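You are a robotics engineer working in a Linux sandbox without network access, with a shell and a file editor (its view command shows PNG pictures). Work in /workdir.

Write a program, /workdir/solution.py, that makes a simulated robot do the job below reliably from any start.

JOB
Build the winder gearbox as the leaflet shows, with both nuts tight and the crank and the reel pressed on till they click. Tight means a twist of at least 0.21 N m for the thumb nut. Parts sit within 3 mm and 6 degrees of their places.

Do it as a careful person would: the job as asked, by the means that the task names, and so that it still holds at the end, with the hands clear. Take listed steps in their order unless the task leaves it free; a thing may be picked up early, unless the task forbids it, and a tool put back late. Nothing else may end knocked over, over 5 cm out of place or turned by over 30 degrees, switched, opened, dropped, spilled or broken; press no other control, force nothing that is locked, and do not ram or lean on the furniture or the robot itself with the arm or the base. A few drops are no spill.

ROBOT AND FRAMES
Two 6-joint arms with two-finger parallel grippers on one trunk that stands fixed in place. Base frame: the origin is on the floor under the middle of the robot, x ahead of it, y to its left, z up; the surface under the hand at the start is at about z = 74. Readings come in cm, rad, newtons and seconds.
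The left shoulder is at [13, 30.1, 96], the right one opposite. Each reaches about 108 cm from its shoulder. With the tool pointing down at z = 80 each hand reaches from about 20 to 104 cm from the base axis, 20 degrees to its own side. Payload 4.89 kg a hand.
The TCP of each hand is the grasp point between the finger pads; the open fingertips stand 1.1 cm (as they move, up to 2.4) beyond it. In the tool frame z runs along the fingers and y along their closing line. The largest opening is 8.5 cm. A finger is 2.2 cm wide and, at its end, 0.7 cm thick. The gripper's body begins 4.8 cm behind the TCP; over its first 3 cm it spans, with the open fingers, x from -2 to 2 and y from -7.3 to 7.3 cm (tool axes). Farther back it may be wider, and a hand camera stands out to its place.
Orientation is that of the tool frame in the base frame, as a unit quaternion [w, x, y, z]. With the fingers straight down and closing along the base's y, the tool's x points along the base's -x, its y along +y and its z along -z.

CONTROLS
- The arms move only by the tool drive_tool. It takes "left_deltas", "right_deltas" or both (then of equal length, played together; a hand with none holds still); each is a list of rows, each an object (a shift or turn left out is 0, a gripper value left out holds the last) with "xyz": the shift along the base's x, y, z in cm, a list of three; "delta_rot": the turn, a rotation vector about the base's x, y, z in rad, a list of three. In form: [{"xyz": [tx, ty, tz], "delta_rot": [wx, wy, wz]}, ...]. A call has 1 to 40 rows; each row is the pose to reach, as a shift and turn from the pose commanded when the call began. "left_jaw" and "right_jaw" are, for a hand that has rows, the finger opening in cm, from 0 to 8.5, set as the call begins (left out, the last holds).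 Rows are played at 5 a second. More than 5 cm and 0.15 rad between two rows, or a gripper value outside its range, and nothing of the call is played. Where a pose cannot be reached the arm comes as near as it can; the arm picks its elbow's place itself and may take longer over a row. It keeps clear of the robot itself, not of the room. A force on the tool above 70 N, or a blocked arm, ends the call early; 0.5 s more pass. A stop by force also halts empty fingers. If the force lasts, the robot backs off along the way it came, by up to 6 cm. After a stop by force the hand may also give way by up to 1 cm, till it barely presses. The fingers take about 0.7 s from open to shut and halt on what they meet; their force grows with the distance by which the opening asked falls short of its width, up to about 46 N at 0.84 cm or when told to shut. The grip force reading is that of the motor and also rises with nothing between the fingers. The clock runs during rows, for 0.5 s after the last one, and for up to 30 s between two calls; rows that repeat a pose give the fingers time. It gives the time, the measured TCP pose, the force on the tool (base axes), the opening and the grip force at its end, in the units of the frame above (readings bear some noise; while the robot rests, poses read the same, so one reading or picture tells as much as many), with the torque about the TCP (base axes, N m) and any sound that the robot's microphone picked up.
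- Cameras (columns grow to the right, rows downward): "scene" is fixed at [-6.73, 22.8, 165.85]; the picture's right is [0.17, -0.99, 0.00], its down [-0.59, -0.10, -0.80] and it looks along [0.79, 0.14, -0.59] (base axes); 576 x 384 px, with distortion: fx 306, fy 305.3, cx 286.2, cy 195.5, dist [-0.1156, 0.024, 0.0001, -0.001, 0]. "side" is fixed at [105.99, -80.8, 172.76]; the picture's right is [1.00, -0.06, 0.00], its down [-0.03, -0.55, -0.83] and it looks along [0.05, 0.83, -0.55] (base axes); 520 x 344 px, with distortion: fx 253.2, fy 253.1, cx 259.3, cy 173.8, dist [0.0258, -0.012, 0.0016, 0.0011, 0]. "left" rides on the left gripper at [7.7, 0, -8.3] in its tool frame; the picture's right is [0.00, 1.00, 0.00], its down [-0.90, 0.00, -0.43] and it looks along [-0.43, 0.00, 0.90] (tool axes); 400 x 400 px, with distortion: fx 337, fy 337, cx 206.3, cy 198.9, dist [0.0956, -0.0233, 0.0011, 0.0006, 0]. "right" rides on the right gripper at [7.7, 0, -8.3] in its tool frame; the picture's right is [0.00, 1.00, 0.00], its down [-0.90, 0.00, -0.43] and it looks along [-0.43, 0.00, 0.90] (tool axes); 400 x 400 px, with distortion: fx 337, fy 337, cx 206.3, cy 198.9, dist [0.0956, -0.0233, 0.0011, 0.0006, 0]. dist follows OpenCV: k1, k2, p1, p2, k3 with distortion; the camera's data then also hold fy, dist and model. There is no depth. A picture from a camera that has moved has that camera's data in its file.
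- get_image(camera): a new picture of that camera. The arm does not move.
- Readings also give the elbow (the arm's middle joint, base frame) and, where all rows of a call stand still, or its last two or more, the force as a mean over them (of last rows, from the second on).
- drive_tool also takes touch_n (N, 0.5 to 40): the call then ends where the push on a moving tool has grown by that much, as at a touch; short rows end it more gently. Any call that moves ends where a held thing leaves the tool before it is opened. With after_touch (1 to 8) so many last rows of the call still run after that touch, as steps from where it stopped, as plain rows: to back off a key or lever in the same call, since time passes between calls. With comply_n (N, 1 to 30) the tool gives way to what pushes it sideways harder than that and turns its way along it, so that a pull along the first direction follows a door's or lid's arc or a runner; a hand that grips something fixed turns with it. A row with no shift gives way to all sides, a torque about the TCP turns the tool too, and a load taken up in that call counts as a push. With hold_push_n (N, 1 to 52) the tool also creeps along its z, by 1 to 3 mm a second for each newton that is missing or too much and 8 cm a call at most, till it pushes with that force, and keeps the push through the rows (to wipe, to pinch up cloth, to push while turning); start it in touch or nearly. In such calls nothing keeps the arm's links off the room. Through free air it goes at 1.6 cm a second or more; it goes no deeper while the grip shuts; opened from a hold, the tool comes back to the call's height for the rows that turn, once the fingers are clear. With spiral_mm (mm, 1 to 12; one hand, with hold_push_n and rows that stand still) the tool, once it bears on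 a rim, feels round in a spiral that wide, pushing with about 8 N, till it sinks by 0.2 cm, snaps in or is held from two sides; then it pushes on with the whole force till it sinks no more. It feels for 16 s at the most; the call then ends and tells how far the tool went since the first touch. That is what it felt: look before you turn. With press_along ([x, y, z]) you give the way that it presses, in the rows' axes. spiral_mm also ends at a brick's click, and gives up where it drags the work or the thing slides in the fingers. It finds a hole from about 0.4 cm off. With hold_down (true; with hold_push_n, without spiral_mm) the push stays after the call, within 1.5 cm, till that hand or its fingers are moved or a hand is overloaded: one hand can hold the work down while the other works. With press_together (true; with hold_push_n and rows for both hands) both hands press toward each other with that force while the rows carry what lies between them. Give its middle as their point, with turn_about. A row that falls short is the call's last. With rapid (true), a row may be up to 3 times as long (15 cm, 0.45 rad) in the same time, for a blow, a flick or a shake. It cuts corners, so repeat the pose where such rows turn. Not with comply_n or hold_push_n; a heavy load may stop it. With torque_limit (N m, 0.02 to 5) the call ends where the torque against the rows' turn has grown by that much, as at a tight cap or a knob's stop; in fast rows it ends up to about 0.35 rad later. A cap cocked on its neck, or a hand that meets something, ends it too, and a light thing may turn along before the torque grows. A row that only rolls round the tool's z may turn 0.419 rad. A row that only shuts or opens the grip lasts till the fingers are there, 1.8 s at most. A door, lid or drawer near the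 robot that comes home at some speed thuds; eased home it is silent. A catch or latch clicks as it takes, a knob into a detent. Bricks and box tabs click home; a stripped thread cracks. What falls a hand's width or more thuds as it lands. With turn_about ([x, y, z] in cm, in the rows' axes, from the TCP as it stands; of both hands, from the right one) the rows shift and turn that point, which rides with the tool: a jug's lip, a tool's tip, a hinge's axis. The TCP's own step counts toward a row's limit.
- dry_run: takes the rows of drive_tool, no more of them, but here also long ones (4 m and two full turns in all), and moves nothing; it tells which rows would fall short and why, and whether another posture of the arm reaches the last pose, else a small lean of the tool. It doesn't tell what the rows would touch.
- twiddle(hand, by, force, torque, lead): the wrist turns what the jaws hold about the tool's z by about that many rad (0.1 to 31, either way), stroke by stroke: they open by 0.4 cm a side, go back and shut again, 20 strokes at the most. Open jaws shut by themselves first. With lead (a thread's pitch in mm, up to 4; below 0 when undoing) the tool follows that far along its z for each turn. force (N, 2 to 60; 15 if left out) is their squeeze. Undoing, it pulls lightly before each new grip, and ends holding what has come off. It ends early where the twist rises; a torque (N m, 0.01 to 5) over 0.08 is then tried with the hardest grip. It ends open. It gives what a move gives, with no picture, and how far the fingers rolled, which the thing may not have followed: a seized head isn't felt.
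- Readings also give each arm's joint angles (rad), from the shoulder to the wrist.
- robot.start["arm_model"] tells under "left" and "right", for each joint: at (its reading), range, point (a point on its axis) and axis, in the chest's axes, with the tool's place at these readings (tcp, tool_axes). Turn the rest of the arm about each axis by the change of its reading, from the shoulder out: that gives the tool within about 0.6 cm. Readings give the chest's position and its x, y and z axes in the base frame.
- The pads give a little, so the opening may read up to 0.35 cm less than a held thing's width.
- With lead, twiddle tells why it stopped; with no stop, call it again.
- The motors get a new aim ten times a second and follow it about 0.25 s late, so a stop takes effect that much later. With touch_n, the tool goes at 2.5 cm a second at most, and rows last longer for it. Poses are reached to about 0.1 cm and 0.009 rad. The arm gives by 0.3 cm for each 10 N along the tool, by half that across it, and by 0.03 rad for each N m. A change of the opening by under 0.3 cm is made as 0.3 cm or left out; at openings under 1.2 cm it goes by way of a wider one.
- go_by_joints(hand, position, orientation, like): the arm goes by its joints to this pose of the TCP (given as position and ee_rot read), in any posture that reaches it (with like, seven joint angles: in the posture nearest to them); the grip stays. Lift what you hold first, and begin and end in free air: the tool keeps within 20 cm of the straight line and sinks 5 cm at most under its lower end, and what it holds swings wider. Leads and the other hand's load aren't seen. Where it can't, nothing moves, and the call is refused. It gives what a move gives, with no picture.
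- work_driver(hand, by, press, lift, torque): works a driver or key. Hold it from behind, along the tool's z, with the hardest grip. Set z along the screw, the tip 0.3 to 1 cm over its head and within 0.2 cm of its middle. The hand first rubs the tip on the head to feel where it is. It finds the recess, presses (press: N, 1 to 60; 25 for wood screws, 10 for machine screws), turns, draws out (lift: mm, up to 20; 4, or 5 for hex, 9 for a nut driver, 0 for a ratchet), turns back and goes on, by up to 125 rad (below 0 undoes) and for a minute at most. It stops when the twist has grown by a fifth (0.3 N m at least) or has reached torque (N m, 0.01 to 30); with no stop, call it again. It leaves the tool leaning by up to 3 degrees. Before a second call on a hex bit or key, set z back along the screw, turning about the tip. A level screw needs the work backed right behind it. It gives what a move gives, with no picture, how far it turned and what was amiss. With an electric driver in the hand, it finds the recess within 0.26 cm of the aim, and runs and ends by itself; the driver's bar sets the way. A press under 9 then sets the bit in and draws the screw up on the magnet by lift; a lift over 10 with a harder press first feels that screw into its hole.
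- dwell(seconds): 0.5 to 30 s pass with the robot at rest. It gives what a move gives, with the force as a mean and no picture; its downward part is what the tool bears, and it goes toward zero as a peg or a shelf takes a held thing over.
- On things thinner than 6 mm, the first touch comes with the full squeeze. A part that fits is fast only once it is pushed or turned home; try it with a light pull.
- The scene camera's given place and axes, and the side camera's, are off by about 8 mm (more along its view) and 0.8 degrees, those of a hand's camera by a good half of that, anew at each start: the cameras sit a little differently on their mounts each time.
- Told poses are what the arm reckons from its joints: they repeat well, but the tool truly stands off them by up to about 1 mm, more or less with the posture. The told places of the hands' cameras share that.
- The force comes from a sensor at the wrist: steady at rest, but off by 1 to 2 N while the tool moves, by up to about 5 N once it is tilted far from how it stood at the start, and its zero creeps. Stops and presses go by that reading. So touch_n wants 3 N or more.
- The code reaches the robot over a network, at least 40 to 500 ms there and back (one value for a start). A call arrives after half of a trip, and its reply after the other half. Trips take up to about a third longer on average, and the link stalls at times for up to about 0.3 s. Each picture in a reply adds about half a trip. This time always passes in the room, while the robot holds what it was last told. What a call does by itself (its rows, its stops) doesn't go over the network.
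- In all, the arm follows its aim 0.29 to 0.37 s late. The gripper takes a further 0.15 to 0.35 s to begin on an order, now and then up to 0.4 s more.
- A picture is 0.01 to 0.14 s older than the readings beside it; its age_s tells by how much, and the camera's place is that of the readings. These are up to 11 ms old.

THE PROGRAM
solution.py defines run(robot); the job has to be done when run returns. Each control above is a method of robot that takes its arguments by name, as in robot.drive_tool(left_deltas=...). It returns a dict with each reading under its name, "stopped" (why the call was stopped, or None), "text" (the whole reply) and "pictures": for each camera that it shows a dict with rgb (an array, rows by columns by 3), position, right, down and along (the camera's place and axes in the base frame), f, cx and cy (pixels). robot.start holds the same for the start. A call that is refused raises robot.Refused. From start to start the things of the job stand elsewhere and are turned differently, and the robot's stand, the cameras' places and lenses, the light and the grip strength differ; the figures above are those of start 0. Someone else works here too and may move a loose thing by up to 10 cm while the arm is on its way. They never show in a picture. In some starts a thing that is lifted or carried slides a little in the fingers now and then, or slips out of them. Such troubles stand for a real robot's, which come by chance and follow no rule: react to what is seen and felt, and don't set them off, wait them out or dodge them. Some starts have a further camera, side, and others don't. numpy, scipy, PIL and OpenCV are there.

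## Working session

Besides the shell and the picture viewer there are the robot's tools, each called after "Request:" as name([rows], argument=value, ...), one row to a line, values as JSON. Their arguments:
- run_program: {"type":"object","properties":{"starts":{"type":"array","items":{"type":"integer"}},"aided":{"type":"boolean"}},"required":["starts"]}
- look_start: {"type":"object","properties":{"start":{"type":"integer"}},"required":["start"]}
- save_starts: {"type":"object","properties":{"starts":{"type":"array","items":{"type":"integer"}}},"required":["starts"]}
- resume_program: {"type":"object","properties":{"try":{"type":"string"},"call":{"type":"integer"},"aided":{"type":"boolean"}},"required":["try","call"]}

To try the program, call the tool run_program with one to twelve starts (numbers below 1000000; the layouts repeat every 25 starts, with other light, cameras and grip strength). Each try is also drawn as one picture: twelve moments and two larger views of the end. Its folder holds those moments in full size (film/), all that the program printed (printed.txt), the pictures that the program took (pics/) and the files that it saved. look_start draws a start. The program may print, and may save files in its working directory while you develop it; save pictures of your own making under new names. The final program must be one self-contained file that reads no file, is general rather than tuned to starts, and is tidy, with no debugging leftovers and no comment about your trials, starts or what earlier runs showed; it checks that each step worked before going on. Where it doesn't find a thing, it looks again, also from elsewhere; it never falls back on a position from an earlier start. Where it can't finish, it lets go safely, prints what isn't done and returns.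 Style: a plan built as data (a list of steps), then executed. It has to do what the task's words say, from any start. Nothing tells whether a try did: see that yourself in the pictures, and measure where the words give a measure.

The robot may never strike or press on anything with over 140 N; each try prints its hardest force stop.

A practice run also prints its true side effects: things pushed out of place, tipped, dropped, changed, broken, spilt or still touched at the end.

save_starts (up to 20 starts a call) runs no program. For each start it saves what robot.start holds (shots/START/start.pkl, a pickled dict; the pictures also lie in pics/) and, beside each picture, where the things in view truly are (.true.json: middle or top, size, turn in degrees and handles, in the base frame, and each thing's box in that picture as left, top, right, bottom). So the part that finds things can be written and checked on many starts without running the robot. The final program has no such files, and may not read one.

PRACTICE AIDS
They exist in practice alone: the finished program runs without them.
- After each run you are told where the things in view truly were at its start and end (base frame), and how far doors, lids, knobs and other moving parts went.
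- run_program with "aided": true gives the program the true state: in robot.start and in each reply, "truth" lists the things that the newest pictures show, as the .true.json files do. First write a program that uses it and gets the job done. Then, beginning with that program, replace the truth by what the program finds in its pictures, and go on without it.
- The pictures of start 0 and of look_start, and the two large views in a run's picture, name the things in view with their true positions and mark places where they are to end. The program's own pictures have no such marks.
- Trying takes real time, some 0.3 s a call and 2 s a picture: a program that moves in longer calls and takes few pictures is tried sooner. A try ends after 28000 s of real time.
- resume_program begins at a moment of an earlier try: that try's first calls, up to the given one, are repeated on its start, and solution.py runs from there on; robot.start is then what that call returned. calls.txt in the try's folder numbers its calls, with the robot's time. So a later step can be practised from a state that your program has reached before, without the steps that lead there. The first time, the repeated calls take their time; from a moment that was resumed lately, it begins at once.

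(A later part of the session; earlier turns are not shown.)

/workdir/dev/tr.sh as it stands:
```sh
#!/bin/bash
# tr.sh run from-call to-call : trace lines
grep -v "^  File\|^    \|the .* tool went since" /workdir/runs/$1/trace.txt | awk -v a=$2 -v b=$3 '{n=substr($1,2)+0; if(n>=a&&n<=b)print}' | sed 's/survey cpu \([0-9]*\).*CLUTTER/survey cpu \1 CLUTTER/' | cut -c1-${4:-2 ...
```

```bash
cd /workdir; dev/tr.sh 034_start178 55 190 200 | grep -v "RECOVER\|STEP"
```

```text
[58 t128 p18]   left truth-est [ 0.12 -0.15 -0.11] T0
[65 t140 p19]   picked w0.77 pitch10 rest0 true1 rough0 open1.8 tip[-0.07  0.05  2.78]
[68 t144 p19] INJECT drop at [-4.08  3.    4.51] axle
[70 t147 p19] PRINT fit the axle at x = +1.9 cm: a move was cut short (injected: the held thing left the tool)
[75 t155 p20]   look_round axle [-4.11  3.    7.01] T1 s1.00 -> axle [-29.15  13.5    2.5 ] T0 s1.00 truth-est [ 0.03 -0.09 -0.11] T0; axle [-6.74  8.98  0.4 ] T90 s0.76 truth-est [-0.03 -0.22 -0.11] 
[79 t168 p22]   inspect axle [-6.74  8.98  0.4 ] T90 s0.76 -> axle [-6.92  8.94  0.4 ] T90 s0.72 truth-est [ 0.14 -0.19 -0.11] T90
[83 t180 p23] PRINT fit the axle at x = +1.9 cm: the fingers did not get down to the axle
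[88 t188 p24]   look_round axle [-6.9   8.98  0.4 ] T90 s0.66 -> axle [-29.15  13.5    2.5 ] T0 s1.00 truth-est [14.17 -6.45 -2.21] T90; axle [-6.92  8.93  0.4 ] T90 s0.75 truth-est [ 0.14 -0.18 -0.11
[92 t200 p26]   inspect axle [-6.92  8.93  0.4 ] T90 s0.75 -> axle [-6.9   8.93  0.4 ] T90 s0.72 truth-est [ 0.13 -0.18 -0.11] T90
[96 t211 p27] PRINT fit the axle at x = +1.9 cm: the fingers did not get down to the axle
[101 t219 p28]   look_round axle [-7.32  8.94  0.4 ] T90 s0.66 -> axle [-29.15  13.5    2.5 ] T0 s1.00 truth-est [ 0.03 -0.09 -0.11] T0; axle [-6.73  8.94  0.4 ] T90 s0.77 truth-est [-0.05 -0.19 -0.11
[105 t231 p30]   inspect axle [-6.73  8.94  0.4 ] T90 s0.77 -> axle [-6.89  8.93  0.4 ] T90 s0.73 truth-est [ 0.11 -0.17 -0.11] T90
[109 t244 p31] PRINT fit the axle at x = +1.9 cm: the fingers did not get down to the axle
[114 t253 p32]   look_round axle [-6.62  8.86  0.4 ] T90 s0.66 -> axle [-29.15  13.5    2.5 ] T0 s1.00 truth-est [14.17 -6.45 -2.21] T90; axle [-6.95  8.92  0.4 ] T90 s0.76 truth-est [ 0.18 -0.16 -0.1
[118 t265 p34]   inspect axle [-6.95  8.92  0.4 ] T90 s0.76 -> axle [-6.89  8.92  0.4 ] T90 s0.72 truth-est [ 0.11 -0.17 -0.11] T90
[120 t276 p35] PRINT fit the axle at x = +1.9 cm: the axle is no longer where it was
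[125 t287 p36]   look_round axle [-6.89  8.92  0.4 ] T90 s0.66 -> axle [-29.15  13.5    2.5 ] T0 s1.00 truth-est [14.17 -6.45 -2.21] T90; axle [-6.87  8.95  0.4 ] T90 s0.77 truth-est [ 0.09 -0.2  -0.1
[129 t298 p38]   inspect axle [-6.87  8.95  0.4 ] T90 s0.77 -> axle [-6.75  8.95  0.4 ] T90 s0.71 truth-est [-0.03 -0.19 -0.11] T90
[133 t310 p39] PRINT fit the axle at x = +1.9 cm: the fingers did not get down to the axle
[138 t317 p40]   look_round axle [-6.83  8.99  0.4 ] T90 s0.66 -> axle [-29.15  13.5    2.5 ] T0 s1.00 truth-est [14.17 -6.45 -2.21] T90; axle [-6.76  8.95  0.4 ] T90 s0.76 truth-est [-0.02 -0.2  -0.1
[142 t327 p42]   inspect axle [-6.76  8.95  0.4 ] T90 s0.76 -> axle [-6.88  8.93  0.4 ] T90 s0.70 truth-est [ 0.1  -0.18 -0.11] T90
[146 t339 p43] PRINT fit the axle at x = +1.9 cm: the fingers did not get down to the axle
[151 t348 p44]   look_round axle [-6.82  8.94  0.4 ] T90 s0.66 -> axle [-29.15  13.5    2.5 ] T0 s1.00 truth-est [14.17 -6.45 -2.21] T90; axle [-6.95  8.94  0.4 ] T90 s0.75 truth-est [ 0.18 -0.18 -0.1
[155 t360 p46]   inspect axle [-6.95  8.94  0.4 ] T90 s0.75 -> axle [-6.89  8.92  0.4 ] T90 s0.69 truth-est [ 0.12 -0.17 -0.11] T90
[159 t374 p47] PRINT fit the axle at x = +1.9 cm: the fingers did not get down to the axle
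[164 t383 p48]   look_round axle [-6.55  8.87  0.4 ] T90 s0.66 -> axle [-29.15  13.5    2.5 ] T0 s1.00 truth-est [14.17 -6.45 -2.21] T90; axle [-6.92  8.92  0.4 ] T90 s0.75 truth-est [ 0.14 -0.17 -0.1
[168 t396 p50]   inspect axle [-6.92  8.92  0.4 ] T90 s0.75 -> axle [-6.91  8.94  0.4 ] T90 s0.71 truth-est [ 0.13 -0.19 -0.11] T90
[170 t407 p51] PRINT fit the axle at x = +1.9 cm: the axle is no longer where it was
[175 t417 p52]   look_round axle [-6.91  8.94  0.4 ] T90 s0.66 -> axle [-29.15  13.5    2.5 ] T0 s1.00 truth-est [14.17 -6.45 -2.21] T90; axle [-6.88  8.94  0.4 ] T90 s0.77 truth-est [ 0.11 -0.18 -0.1
[179 t428 p54]   inspect axle [-6.88  8.94  0.4 ] T90 s0.77 -> axle [-6.88  8.93  0.4 ] T90 s0.70 truth-est [ 0.11 -0.18 -0.11] T90
[183 t441 p55] PRINT fit the axle at x = +1.9 cm: the fingers did not get down to the axle
[183 t441 p55] Traceback (most recent call last):
[184 t443 p55] PRINT FAILED at 1    raise Failure("too many attempts have failed")
```

```bash
cd /workdir && ls && wc -l src/*.py && ls runs | tail -12
```

```text
dev
pics
runs
shots
solution.py
src
start0
    98 src/a_core.py
   149 src/b_view.py
   138 src/c_kit.py
   150 src/d_arm.py
   204 src/e_parts.py
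   438 src/f_see.py
   205 src/g_grasp.py
    62 src/h_bench.py
   568 src/i_build.py
    17 src/z_run.py
  2029 total
034_start175
034_start177
034_start178
034_start180
034_start183
034_start185
034_start187
034_start193
034_start194
034_start196
034_start197
034_start199
```

```bash
cd /workdir && cat src/a_core.py src/b_view.py src/c_kit.py src/d_arm.py
```

```text
"""Builds the winder gearbox of the leaflet with one arm and its hand camera.

Lengths are in cm, angles in rad, forces in N.  Once the base plate is found, all work is
done in the kit's frame: origin on the board under the middle of the plate, x toward the
blue mark, y toward the cover's rest, z up.
"""
import re
from dataclasses import dataclass, replace

import cv2
import numpy as np
from scipy import ndimage
from scipy.optimize import least_squares, linprog
from scipy.spatial.transform import Rotation

# ---------------------------------------------------------------- geometry

X, Y, Z = np.eye(3)
DOWN = np.diag([-1.0, 1.0, -1.0])          # the tool's axes with the fingers straight down


class Trouble(Exception):
    """A step did not go as it should; it may be tried again."""


class Failure(Exception):
    """The job cannot be finished."""


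def unit(v):
    v = np.asarray(v, float)
    return v / np.maximum(np.linalg.norm(v, axis=-1, keepdims=True), 1e-12)


def turn(rotvec):
    return Rotation.from_rotvec(rotvec).as_matrix()


def rotvec(matrix):
    return Rotation.from_matrix(matrix).as_rotvec()


def wrap(angle):
    return (angle + np.pi) % (2 * np.pi) - np.pi


def heading(v):
    return np.arctan2(v[..., 1], v[..., 0])


def level(angle):
    """The horizontal unit vector(s) with this heading."""
    return np.stack([np.cos(angle), np.sin(angle), np.zeros_like(angle)], -1)


def swing(a, b):
    """The rotation vector of the shortest turn from direction a to direction b."""
    axis = np.cross(a, b)
    sine = np.linalg.norm(axis)
    if sine < 1e-9:
        return np.zeros(3) if a @ b > 0 else np.pi * unit(np.cross(a, [0.6, 0.8, 0.1]))
    return axis / sine * np.arctan2(sine, a @ b)


class Pose:
    """A place p and axes R (columns); `a @ b` chains poses, `a(points)` maps points."""

    def __init__(self, p=(0, 0, 0), R=np.eye(3)):
        self.p, self.R = np.array(p, float), np.array(R, float)

    def __matmul__(self, other):
        return Pose(self(other.p), self.R @ other.R)

    def __call__(self, points):
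        return np.asarray(points, float) @ self.R.T + self.p

    def local(self, points):
        return (np.asarray(points, float) - self.p) @ self.R

    def inverse(self):
        return Pose(-self.p @ self.R, self.R.T)

    def shifted(self, by):
        return Pose(self.p + by, self.R)

    def turned(self, by, about):
        R = turn(by)
        return Pose(about + R @ (self.p - about), R @ self.R)

    @property
    def axis(self):
        return self.R[:, 2]

    @property
    def tilt(self):
        return np.arccos(np.clip(self.R[2, 2], -1, 1))


# ---------------------------------------------------------------- pictures

MOUNT = Pose([7.7, 0.0, -8.3], turn([-0.3488, -0.3488, 1.5424]))   # the camera's usual place on the tool


def finger_tip(jaw):
    """How far the finger tips stand beyond the TCP at this opening."""
    return np.sqrt(33.05 - (jaw / 2 - 0.55) ** 2) - 3.3


class View:
    """One picture of a hand's camera, with the tool's pose and the opening at that time."""

    def __init__(self, picture, jaw, frame, mount, told_mount):
        self.rgb = np.asarray(picture["rgb"], np.float32)
        self.focal = np.array([picture["f"], picture.get("fy", picture["f"])], float)
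        self.centre = np.array([picture["cx"], picture["cy"]], float)
        self.dist = np.array(picture.get("dist", np.zeros(5)), float)
        axes = np.column_stack([picture["right"], picture["down"], picture["along"]])
        self.tool_in_base = Pose(picture["position"], turn(rotvec(axes))) @ told_mount.inverse()
        self.jaw = jaw
        self.size = np.array(self.rgb.shape[1::-1])
        smooth = cv2.GaussianBlur(self.rgb, (0, 0), 0.6)
        red, green, blue = np.moveaxis(smooth, -1, 0)
        self.tones = np.dstack([(red + green + blue) / 3, red - green, (red + green) / 2 - blue])
        self.shades = {}
        self.place(frame, mount)

    def place(self, frame, mount):
        self.tool = frame.inverse() @ self.tool_in_base
        self.camera = self.tool @ mount

    def project(self, points, camera=None):
        local = (camera or self.camera).local(points)
        xy = local[..., :2] / np.maximum(local[..., 2:], 0.1)
        x, y = np.moveaxis(np.clip(xy, -1.5, 1.5), -1, 0)
        k1, k2, p1, p2, k3 = self.dist
        r2 = x * x + y * y
        gain = 1 + r2 * (k1 + r2 * (k2 + r2 * k3))
        return np.stack([x * gain + 2 * p1 * x * y + p2 * (r2 + 2 * x * x),
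                         y * gain + 2 * p2 * x * y + p1 * (r2 + 2 * y * y)], -1) * self.focal + self.centre

    def rays(self, pixels):
        matrix = np.array([[self.focal[0], 0, self.centre[0]], [0, self.focal[1], self.centre[1]], [0, 0, 1]])
        xy = cv2.undistortPoints(np.array(pixels, float).reshape(-1, 1, 2), matrix, self.dist)[:, 0]
        return unit(np.column_stack([xy, np.ones(len(xy))])) @ self.camera.R.T

    def on_plane(self, pixels, z):
        rays = self.rays(pixels)
        return self.camera.p + rays * ((z - self.camera.p[2]) / np.minimum(rays[:, 2:], -1e-3))

    def scale(self, point):
        """Pixels per cm at this point."""
        return self.focal[0] / np.linalg.norm(point - self.camera.p)

    def within(self, pixels, margin=3):
        return np.all((pixels >= margin) & (pixels <= self.size - 1 - margin), -1)

    def sample(self, image, pixels):
        grid = np.asarray(pixels, np.float32)
        flat = grid.reshape(len(grid), -1, 2)
        values = cv2.remap(image, flat, None, cv2.INTER_LINEAR, borderMode=cv2.BORDER_REPLICATE)
        return values.reshape(grid.shape[:-1] + image.shape[2:])

    def paint(self, clouds, grow=0):
        """The mask of the pixels that the convex hulls of these point clouds cover."""
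        mask = np.zeros(self.rgb.shape[:2], np.uint8)
        for cloud in clouds:
            hull = cv2.convexHull(np.int32(self.project(cloud) * 16))
            cv2.fillConvexPoly(mask, hull, 1, shift=4)
        return cv2.dilate(mask, np.ones((2 * grow + 1,) * 2, np.uint8)) > 0


@dataclass
class Edges:
    """Points on a thing's edges, each with the edge's direction and its outward side."""
    points: np.ndarray
    along: np.ndarray
    outward: np.ndarray
    contrast: np.ndarray        # the outward change of tones to look for; all 0 for any change

    @staticmethod
    def line(a, b, outward, count, contrast=(0, 0, 0)):
        rows = (np.tile(np.array(v, float), (count, 1)) for v in (unit(np.subtract(b, a)), outward, contrast))
        return Edges(np.linspace(a, b, count), *rows)

    @staticmethod
    def circle(centre, radius, angles, contrast=(0, 0, 0)):
        return Edges(centre + radius * level(angles), level(angles + np.pi / 2), level(angles),
                     np.tile(np.array(contrast, float), (len(angles), 1)))

    @staticmethod
    def join(parts):
        return Edges(*(np.concatenate(column) for column in zip(*(vars(e).values() for e in parts))))

    def __getitem__(self, keep):
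        return Edges(*(column[keep] for column in vars(self).values()))


BRIGHTER = (1, 0, 0)


class Match:
    """Where a view shows these edges, searched within `reach` pixels across each of them."""
    STEP, FAINT = 0.5, 2.5

    def __init__(self, view, edges, pose, reach, image=None):
        pixels = view.project(pose(edges.points))
        along = view.project(pose(edges.points + 0.02 * edges.along)) - pixels
        outward = view.project(pose(edges.points + 0.02 * edges.outward)) - pixels
        normal = unit(along[:, ::-1] * [1, -1])
        normal[(normal * outward).sum(1) < 0] *= -1
        seen = view.within(pixels, reach + 2)
        edges, pixels, normal = edges[seen], pixels[seen], normal[seen]
        self.view, self.count = view, len(pixels)
        if not self.count:
            self.points, self.pixels, self.normal, self.weight = np.zeros((0, 3)), pixels, normal, np.zeros(0)
            return
        steps = np.arange(-reach - 1.5, reach + 1.6, self.STEP)
        profile = view.sample(view.tones if image is None else image, pixels[:, None] + steps[:, None] * normal[:, None])
        slope = (profile[:, 3:] + profile[:, 2:-1] - profile[:, 1:-2] - profile[:, :-3]) / (4 * self.STEP)
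        steps = (steps[3:] + steps[:-3]) / 2
        signed = (slope * edges.contrast[:, None]).sum(-1)
        strength = np.where(edges.contrast.any(1)[:, None], signed, np.linalg.norm(slope, axis=-1))
        before, here, after = strength[:, :-2], strength[:, 1:-1], strength[:, 2:]
        peaks = np.where((here >= before) & (here > after), np.maximum(here, 0), 0)
        best = np.argmax(peaks * np.exp(-0.8 * (steps[1:-1] / reach) ** 2), 1)
        rows = np.arange(self.count)
        before, here, after = before[rows, best], here[rows, best], after[rows, best]
        offset = steps[best + 1] + self.STEP * (before - after) / (2 * np.minimum(before - 2 * here + after, -1e-6))
        found = peaks[rows, best] > self.FAINT
        self.points, self.normal = edges.points[found], normal[found]
        self.pixels = (pixels + offset[:, None] * normal)[found]
        self.weight = np.minimum(here[found] / 14, 1)

    def misses(self, pose, camera=None):
        """How far each edge point of the thing at this pose lies from where it was seen."""
        return ((self.view.project(pose(self.points), camera) - self.pixels) * self.normal).sum(1)

    def support(self, pose):
        """How many of the edge points the picture bears out."""
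        return float(np.sum(np.sqrt(self.weight) * np.exp(-0.5 * (self.misses(pose) / 0.7) ** 2)))


def soften(misses, scale):
    """Residuals whose squares sum to a Cauchy loss, so that stray edges count little."""
    return np.sign(misses) * scale * np.sqrt(np.log1p((misses / scale) ** 2))


# ---------------------------------------------------------------- the kit and the calibration

PLATE_TOP, PLATE_HALF = 2.0, np.array([12.5, 3.5])
MARK_X, MARK_Y, MARK_Z, MARK_HALF = 5.7, -2.8, 2.03, np.array([1.3, 0.4])
AXLE_X, STUD_X = (-5.7, -1.9, 1.9, 5.7), (-11.2, 11.2)
REDDER, BLUER = np.array([0, 1.0, 0]), np.array([0, 0, -1.0])


def blobs(mask):
    """The connected patches of a mask, each as an array of its pixels."""
    labels, _ = ndimage.label(mask)
    for number, box in enumerate(ndimage.find_objects(labels), 1):
        rows, columns = np.nonzero(labels[box] == number)
        yield np.column_stack([columns + box[1].start, rows + box[0].start])


def kit_frame(red_mark, blue_mark):
    axes = turn(heading(blue_mark - red_mark) * Z)
    return Pose((red_mark + blue_mark) / 2 - axes @ [0, MARK_Y, MARK_Z], axes)


def spot_marks(view, z):
    """The middles of the plate's red and blue mark, if the view shows them at about height z."""
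    red, green, blue = np.moveaxis(cv2.GaussianBlur(view.rgb, (0, 0), 0.7) + 8, -1, 0)

    def marks(mask):
        patches = (view.on_plane(pixels, z) for pixels in blobs(mask) if len(pixels) >= 8)
        return [spots for spots in patches if 1.3 < np.linalg.norm(np.ptp(spots, axis=0)) < 5]

    xs = np.linspace(-9, 9, 13)
    plate = np.array([[x, y, PLATE_TOP] for x in xs for y in (-1.4, 1.4, 2.6)])
    board = np.array([[x, 7.0, 0] for x in xs])
    blue_marks, found = marks((blue > 1.45 * red) & (blue > 1.2 * green)), []
    for a in marks((red > 1.5 * green) & (red > 1.35 * blue) & (green < 1.25 * blue)):
        for b in blue_marks:
            frame = kit_frame(a.mean(0), b.mean(0))
            on, beside = (view.sample(view.rgb, view.project(frame(p)))[:, 0] for p in (plate, board))
            darkness = np.percentile(on, 80) / (np.percentile(beside, 75) + 1)
            misfit = abs(np.linalg.norm(b.mean(0) - a.mean(0)) - 2 * MARK_X)
            breadth = sum(np.std(mark @ frame.R[:, 1]) for mark in (a, b))
            if misfit < 1.3 and darkness < 0.75 and breadth < 0.95:
                found.append((darkness + breadth + 0.2 * misfit, (a.mean(0), b.mean(0))))
    return min(found, key=lambda row: row[0])[1] if found else None


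def mark_edges():
    lines = []
    for x, colour in ((-MARK_X, REDDER), (MARK_X, BLUER)):
        middle = np.array([x, MARK_Y, MARK_Z])
        for side in (-1, 1):
            a, b = middle + side * MARK_HALF[1] * Y, middle + side * MARK_HALF[0] * X
            lines += [Edges.line(a - X, a + X, side * Y, 8, -colour),
                      Edges.line(b - 0.2 * Y, b + 0.2 * Y, side * X, 5, -colour)]
    return Edges.join(lines)


def plate_edges(eye):
    """The plate's outline, where it stands out against the board when seen from eye."""
    lines = []
    for outward, along, half, length in ((X, Y, PLATE_HALF[0], 1.6), (Y, X, PLATE_HALF[1], 9.5)):
        for side in (-1, 1):
            middle = side * half * outward + PLATE_TOP * Z
            if side * outward @ (eye - middle) < -2:
                lines.append(Edges.line(middle - length * along, middle + length * along,
                                        side * outward, int(4 + 1.5 * length), BRIGHTER))
    return Edges.join(lines + [mark_edges()])


def finger_edges(jaw):
    """The outline of the pads in the tool frame; their rounded tips are seen set back."""
    tip, lines = finger_tip(jaw), []
    for side in (-1, 1):
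        y = side * jaw / 2
        lines += [Edges.line([0.88, y + 0.15 * side, tip], [0.88, y + 0.5 * side, tip], Z, 5, BRIGHTER),
                  Edges.line([0.55, y, tip], [-0.55, y, tip], -side * Y, 4, BRIGHTER),
                  Edges.line([-1.1, y, tip - 0.7], [-1.1, y, tip - 2.7], -side * Y, 4, BRIGHTER)]
    return Edges.join(lines)


def finger_clouds(jaw):
    """Point clouds in the tool frame whose hulls hold the fingers as the camera sees them."""
    tip = finger_tip(jaw)
    pieces = ([(1.1, 0, 0.75, 0), (1.1, 0, 0.75, 3.8)],
              [(0.8, 0.5, 1.0, 0.5), (0.8, 0.5, 1.4, 1.2), (0.9, 0.5, 1.6, 3.5)],
              [(1.8, 0.1, 1.5, 3.6), (1.8, 0.1, 3.2, 4.3), (1.8, 0.1, 4.2, 5.6), (1.8, 0.1, 4.5, 7.5)])
    return [np.array([[sx * x, side * (jaw / 2 + y), tip - back]
                      for x, inner, outer, back in piece for y in (inner, outer) for sx in (-1, 1)])
            for side in (-1, 1) for piece in pieces]


def fingers_in(view, grow=1):
    return view.paint([view.tool(cloud) for cloud in finger_clouds(view.jaw)], grow)


def unhidden(view, edges, pose, mask):
    pixels = np.clip(np.int32(view.project(pose(edges.points)) + 0.5), 0, view.size - 1)
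    return edges[~mask[pixels[:, 1], pixels[:, 0]]]


def calibrate(views, frame, mount):
    """Fits the kit's frame and the camera's true mount: to the plate's marks, then its edges, then the fingers too."""
    def unpack(v):
        return Pose(v[:3], turn(v[3] * Z)), Pose(MOUNT.p + v[4:7], MOUNT.R @ turn(v[7:]))

    def residuals(v):
        kit, camera = unpack(v)
        rows = [0.3 * soften(view.project(kit(middles), view.tool_in_base @ camera) - pixels, 6).ravel()
                for view, pixels in sightings]
        rows += [np.sqrt(m.weight) * soften(m.misses(kit, m.view.tool_in_base @ camera), reach / 4) for m in plates]
        rows += [0.5 * np.sqrt(m.weight) * soften(m.misses(Pose(), camera), pad_reach / 6) for m in pads]
        return np.concatenate(rows + [v[4:7] / 0.7, v[7:] / 0.012])

    def fitted():
        return least_squares(residuals, values, x_scale=np.r_[1, 1, 1, 0.05, 1, 1, 1, 0.05, 0.05, 0.05]).x

    middles, sightings, plates, pads = [[x, MARK_Y, MARK_Z] for x in (-MARK_X, MARK_X)], [], [], []
    for view in views:
        view.place(frame, mount)
        marks = spot_marks(view, PLATE_TOP)
        sightings += [(view, view.project(marks))] if marks else []
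    values = np.r_[frame.p, heading(frame.R[:, 0]), mount.p - MOUNT.p, rotvec(MOUNT.R.T @ mount.R)]
    values = fitted()
    for reach, pad_reach in ((9, 0), (5, 0), (3, 0), (2, 0), (2.5, 9), (2.5, 6), (2, 4), (1.5, 2.5), (1.5, 2.5)):
        frame, mount = unpack(values)
        sightings, plates, pads = [], [], []
        for view in views:
            view.place(frame, mount)
            edges = mark_edges() if reach > 4 else plate_edges(view.camera.p)
            plates.append(Match(view, unhidden(view, edges, Pose(), fingers_in(view, 4)), Pose(), reach))
            pads += [Match(view, finger_edges(view.jaw), view.tool, pad_reach)] if pad_reach else []
        values = fitted()
    frame, mount = unpack(values)
    for view in views:
        view.place(frame, mount)
    quality = sum(m.support(Pose()) for m in plates) / max(sum(m.count for m in plates), 1)
    return frame, mount, quality


# ---------------------------------------------------------------- the arm

FLIP = np.diag([1.0, -1.0, -1.0])          # the tool's axes with the fingers down and the camera toward +x


def tool_axes(spin, lean=(0, 0, 0)):
    """Fingers down with the camera toward heading `spin`, then tipped by the rotation vector `lean`."""
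    return turn(lean) @ turn(spin * Z) @ FLIP


def spin_and_lean(R):
    lean = swing(-Z, R[:, 2])
    return heading((turn(-lean) @ R)[:, 0]), lean


class Arm:
    """One arm with its elbow up, steered in `frame`."""
    LINKS, SIDE, WRIST, TOOL = 81.7, 13.4, 10.0, 24.2      # its lengths
    FOLD, ROLL, LOW = 61.0, 2.95, 16.5                     # the limits of its posture

    def __init__(self, robot, hand):
        self.robot, self.hand = robot, hand
        self.hub_in_base = np.add(robot.start["arm_model"][hand]["point"][0], robot.start["chest position"])
        self.sign = -1.0 if hand == "left" else 1.0
        self.frame, self.mount, self.told_mount = Pose(), MOUNT, MOUNT
        self.reply, self.bias, self.sounds = robot.start, np.zeros(3), []
        self.aim_in_base = self.told

    @property
    def told(self):
        w, x, y, z = self.reply[self.hand + "_ee_rot"]
        return Pose(self.reply[self.hand + "_position"], Rotation.from_quat([x, y, z, w]).as_matrix())

    @property
    def pose(self):
        """Where the tool is, as the last reply tells it."""
        return self.frame.inverse() @ self.told.shifted(self.bias)

    @property
    def aim(self):
        """Where the tool was last sent."""
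        return self.frame.inverse() @ self.aim_in_base

    @property
    def hub(self):
        return self.frame.local(self.hub_in_base)

    @property
    def jaw(self):
        return float(self.reply[self.hand + "_gripper_width"])

    @property
    def force(self):
        return np.array(self.reply[self.hand + "_contact_force"]) @ self.frame.R

    @property
    def has_clicked(self):
        return self.sounds[-1:] in (["snap"], ["click"])

    def posture(self, p, R):
        """At these poses: the reach that the arm has to spare, the roll of its last joint and its wrist's height."""
        wrist = p - self.TOOL * R[..., 2] - self.hub
        radius = np.hypot(wrist[..., 0], wrist[..., 1])
        azimuth = heading(wrist) - self.sign * np.arcsin(np.minimum(self.SIDE / radius, 1))
        fifth = unit(np.cross(R[..., 2], level(azimuth + np.pi / 2)))
        fourth = wrist - self.WRIST * fifth
        spare = self.LINKS - np.hypot((fourth * level(azimuth)).sum(-1), fourth[..., 2])
        roll = np.arctan2((fifth * R[..., 1]).sum(-1), -(fifth * R[..., 0]).sum(-1))
        return spare, roll, fourth[..., 2] + self.hub[2]

    def reaches(self, p, R, margin=0.8):
        spare, roll, height = self.posture(p, R)
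        return (spare > margin) & (spare < self.FOLD) & (np.abs(roll) < self.ROLL) & (height > self.LOW)

    def call(self, control, **arguments):
        """Runs a control after which the tool's aim is wherever it has ended."""
        self.reply = getattr(self.robot, control)(**arguments)
        self.aim_in_base = self.told.shifted(self.bias)
        self.listen(self.reply)
        return self.reply

    def listen(self, reply):
        for line in reply["text"].splitlines():
            self.sounds += re.findall(r"snap|click|pop", line.partition("heard:")[2])

    def is_at(self, goal):
        return np.linalg.norm(self.pose.p - goal.p) < 0.5 and np.linalg.norm(rotvec(self.pose.R @ goal.R.T)) < 0.1

    def drive(self, poses, jaw=None, **options):
        """Plays these poses as rows; tells why the call was stopped, if it was."""
        start, goals = self.aim_in_base, [self.frame @ pose for pose in poses]
        options[self.hand + "_deltas"] = [{"xyz": (goal.p - start.p).tolist(),
                                           "delta_rot": rotvec(goal.R @ start.R.T).tolist()} for goal in goals]
        if jaw is not None:
            options[self.hand + "_jaw"] = float(np.clip(jaw, 0, 8.5))
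        stopped = self.call("drive_tool", **options)["stopped"]
        if not stopped and "hold_push_n" not in options and self.is_at(poses[-1]):
            self.aim_in_base = goals[-1]
        return stopped

    def push(self, poses, force, **options):
        """Plays these poses while pushing with this force, and then eases off till the tool barely presses."""
        self.drive(poses, hold_push_n=force, **options)
        for _ in range(6):
            if self.force[2] < 3:
                break
            self.drive([self.aim.shifted(0.04 * self.force[2] * Z)] * 2)
            self.aim_in_base = self.told.shifted(self.bias)

    def path(self, start, goal, step, twist=0.13):
        """Rows from start to goal that roll the tool the way round which its last joint allows."""
        (spin0, lean0), (spin1, lean1) = spin_and_lean(start.R), spin_and_lean(goal.R)
        roll = self.posture(start.p, start.R)[1] - self.posture(goal.p, goal.R)[1]
        spin = wrap(spin1 - spin0)
        if abs(spin) > 0.3:
            spin = roll + wrap(spin - roll)
        count = np.linalg.norm(goal.p - start.p) / step, (abs(spin) + np.linalg.norm(lean1 - lean0)) / twist
        count = max(1, int(np.ceil(max(count))))
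        return [Pose(start.p + t * (goal.p - start.p), tool_axes(spin0 + t * spin, lean0 + t * (lean1 - lean0)))
                for t in np.arange(1, count + 1) / count]

    def go(self, *goals, jaw=None, step=3.5, settle=1, **options):
        """Moves straight from goal to goal; tells why it was stopped, if it was."""
        rows, start = [], self.aim
        for goal in goals:
            rows += self.path(start, goal, step)
            start = goal
        rows += [start] * settle
        while rows:
            turned = np.cumsum([np.linalg.norm(rotvec(b.R @ a.R.T)) for a, b in zip([self.aim] + rows, rows)])
            count = min(40, int(np.sum(turned < 2.8)))
            stopped = self.drive(rows[:count], jaw, **options)
            if stopped:
                return stopped
            rows = rows[count:]
        return None

    def set_jaw(self, jaw):
        return self.drive([self.aim] * 2, jaw)

    def look(self):
        """A picture from the hand's camera; the tool must rest in free air."""
        reply = self.robot.get_image(camera=self.hand)
        self.listen(reply)
        view = View(reply["pictures"][self.hand], self.jaw, self.frame, self.mount, self.told_mount)
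        self.bias = view.tool_in_base.p - self.told.p
        self.aim_in_base = view.tool_in_base
        return view
```

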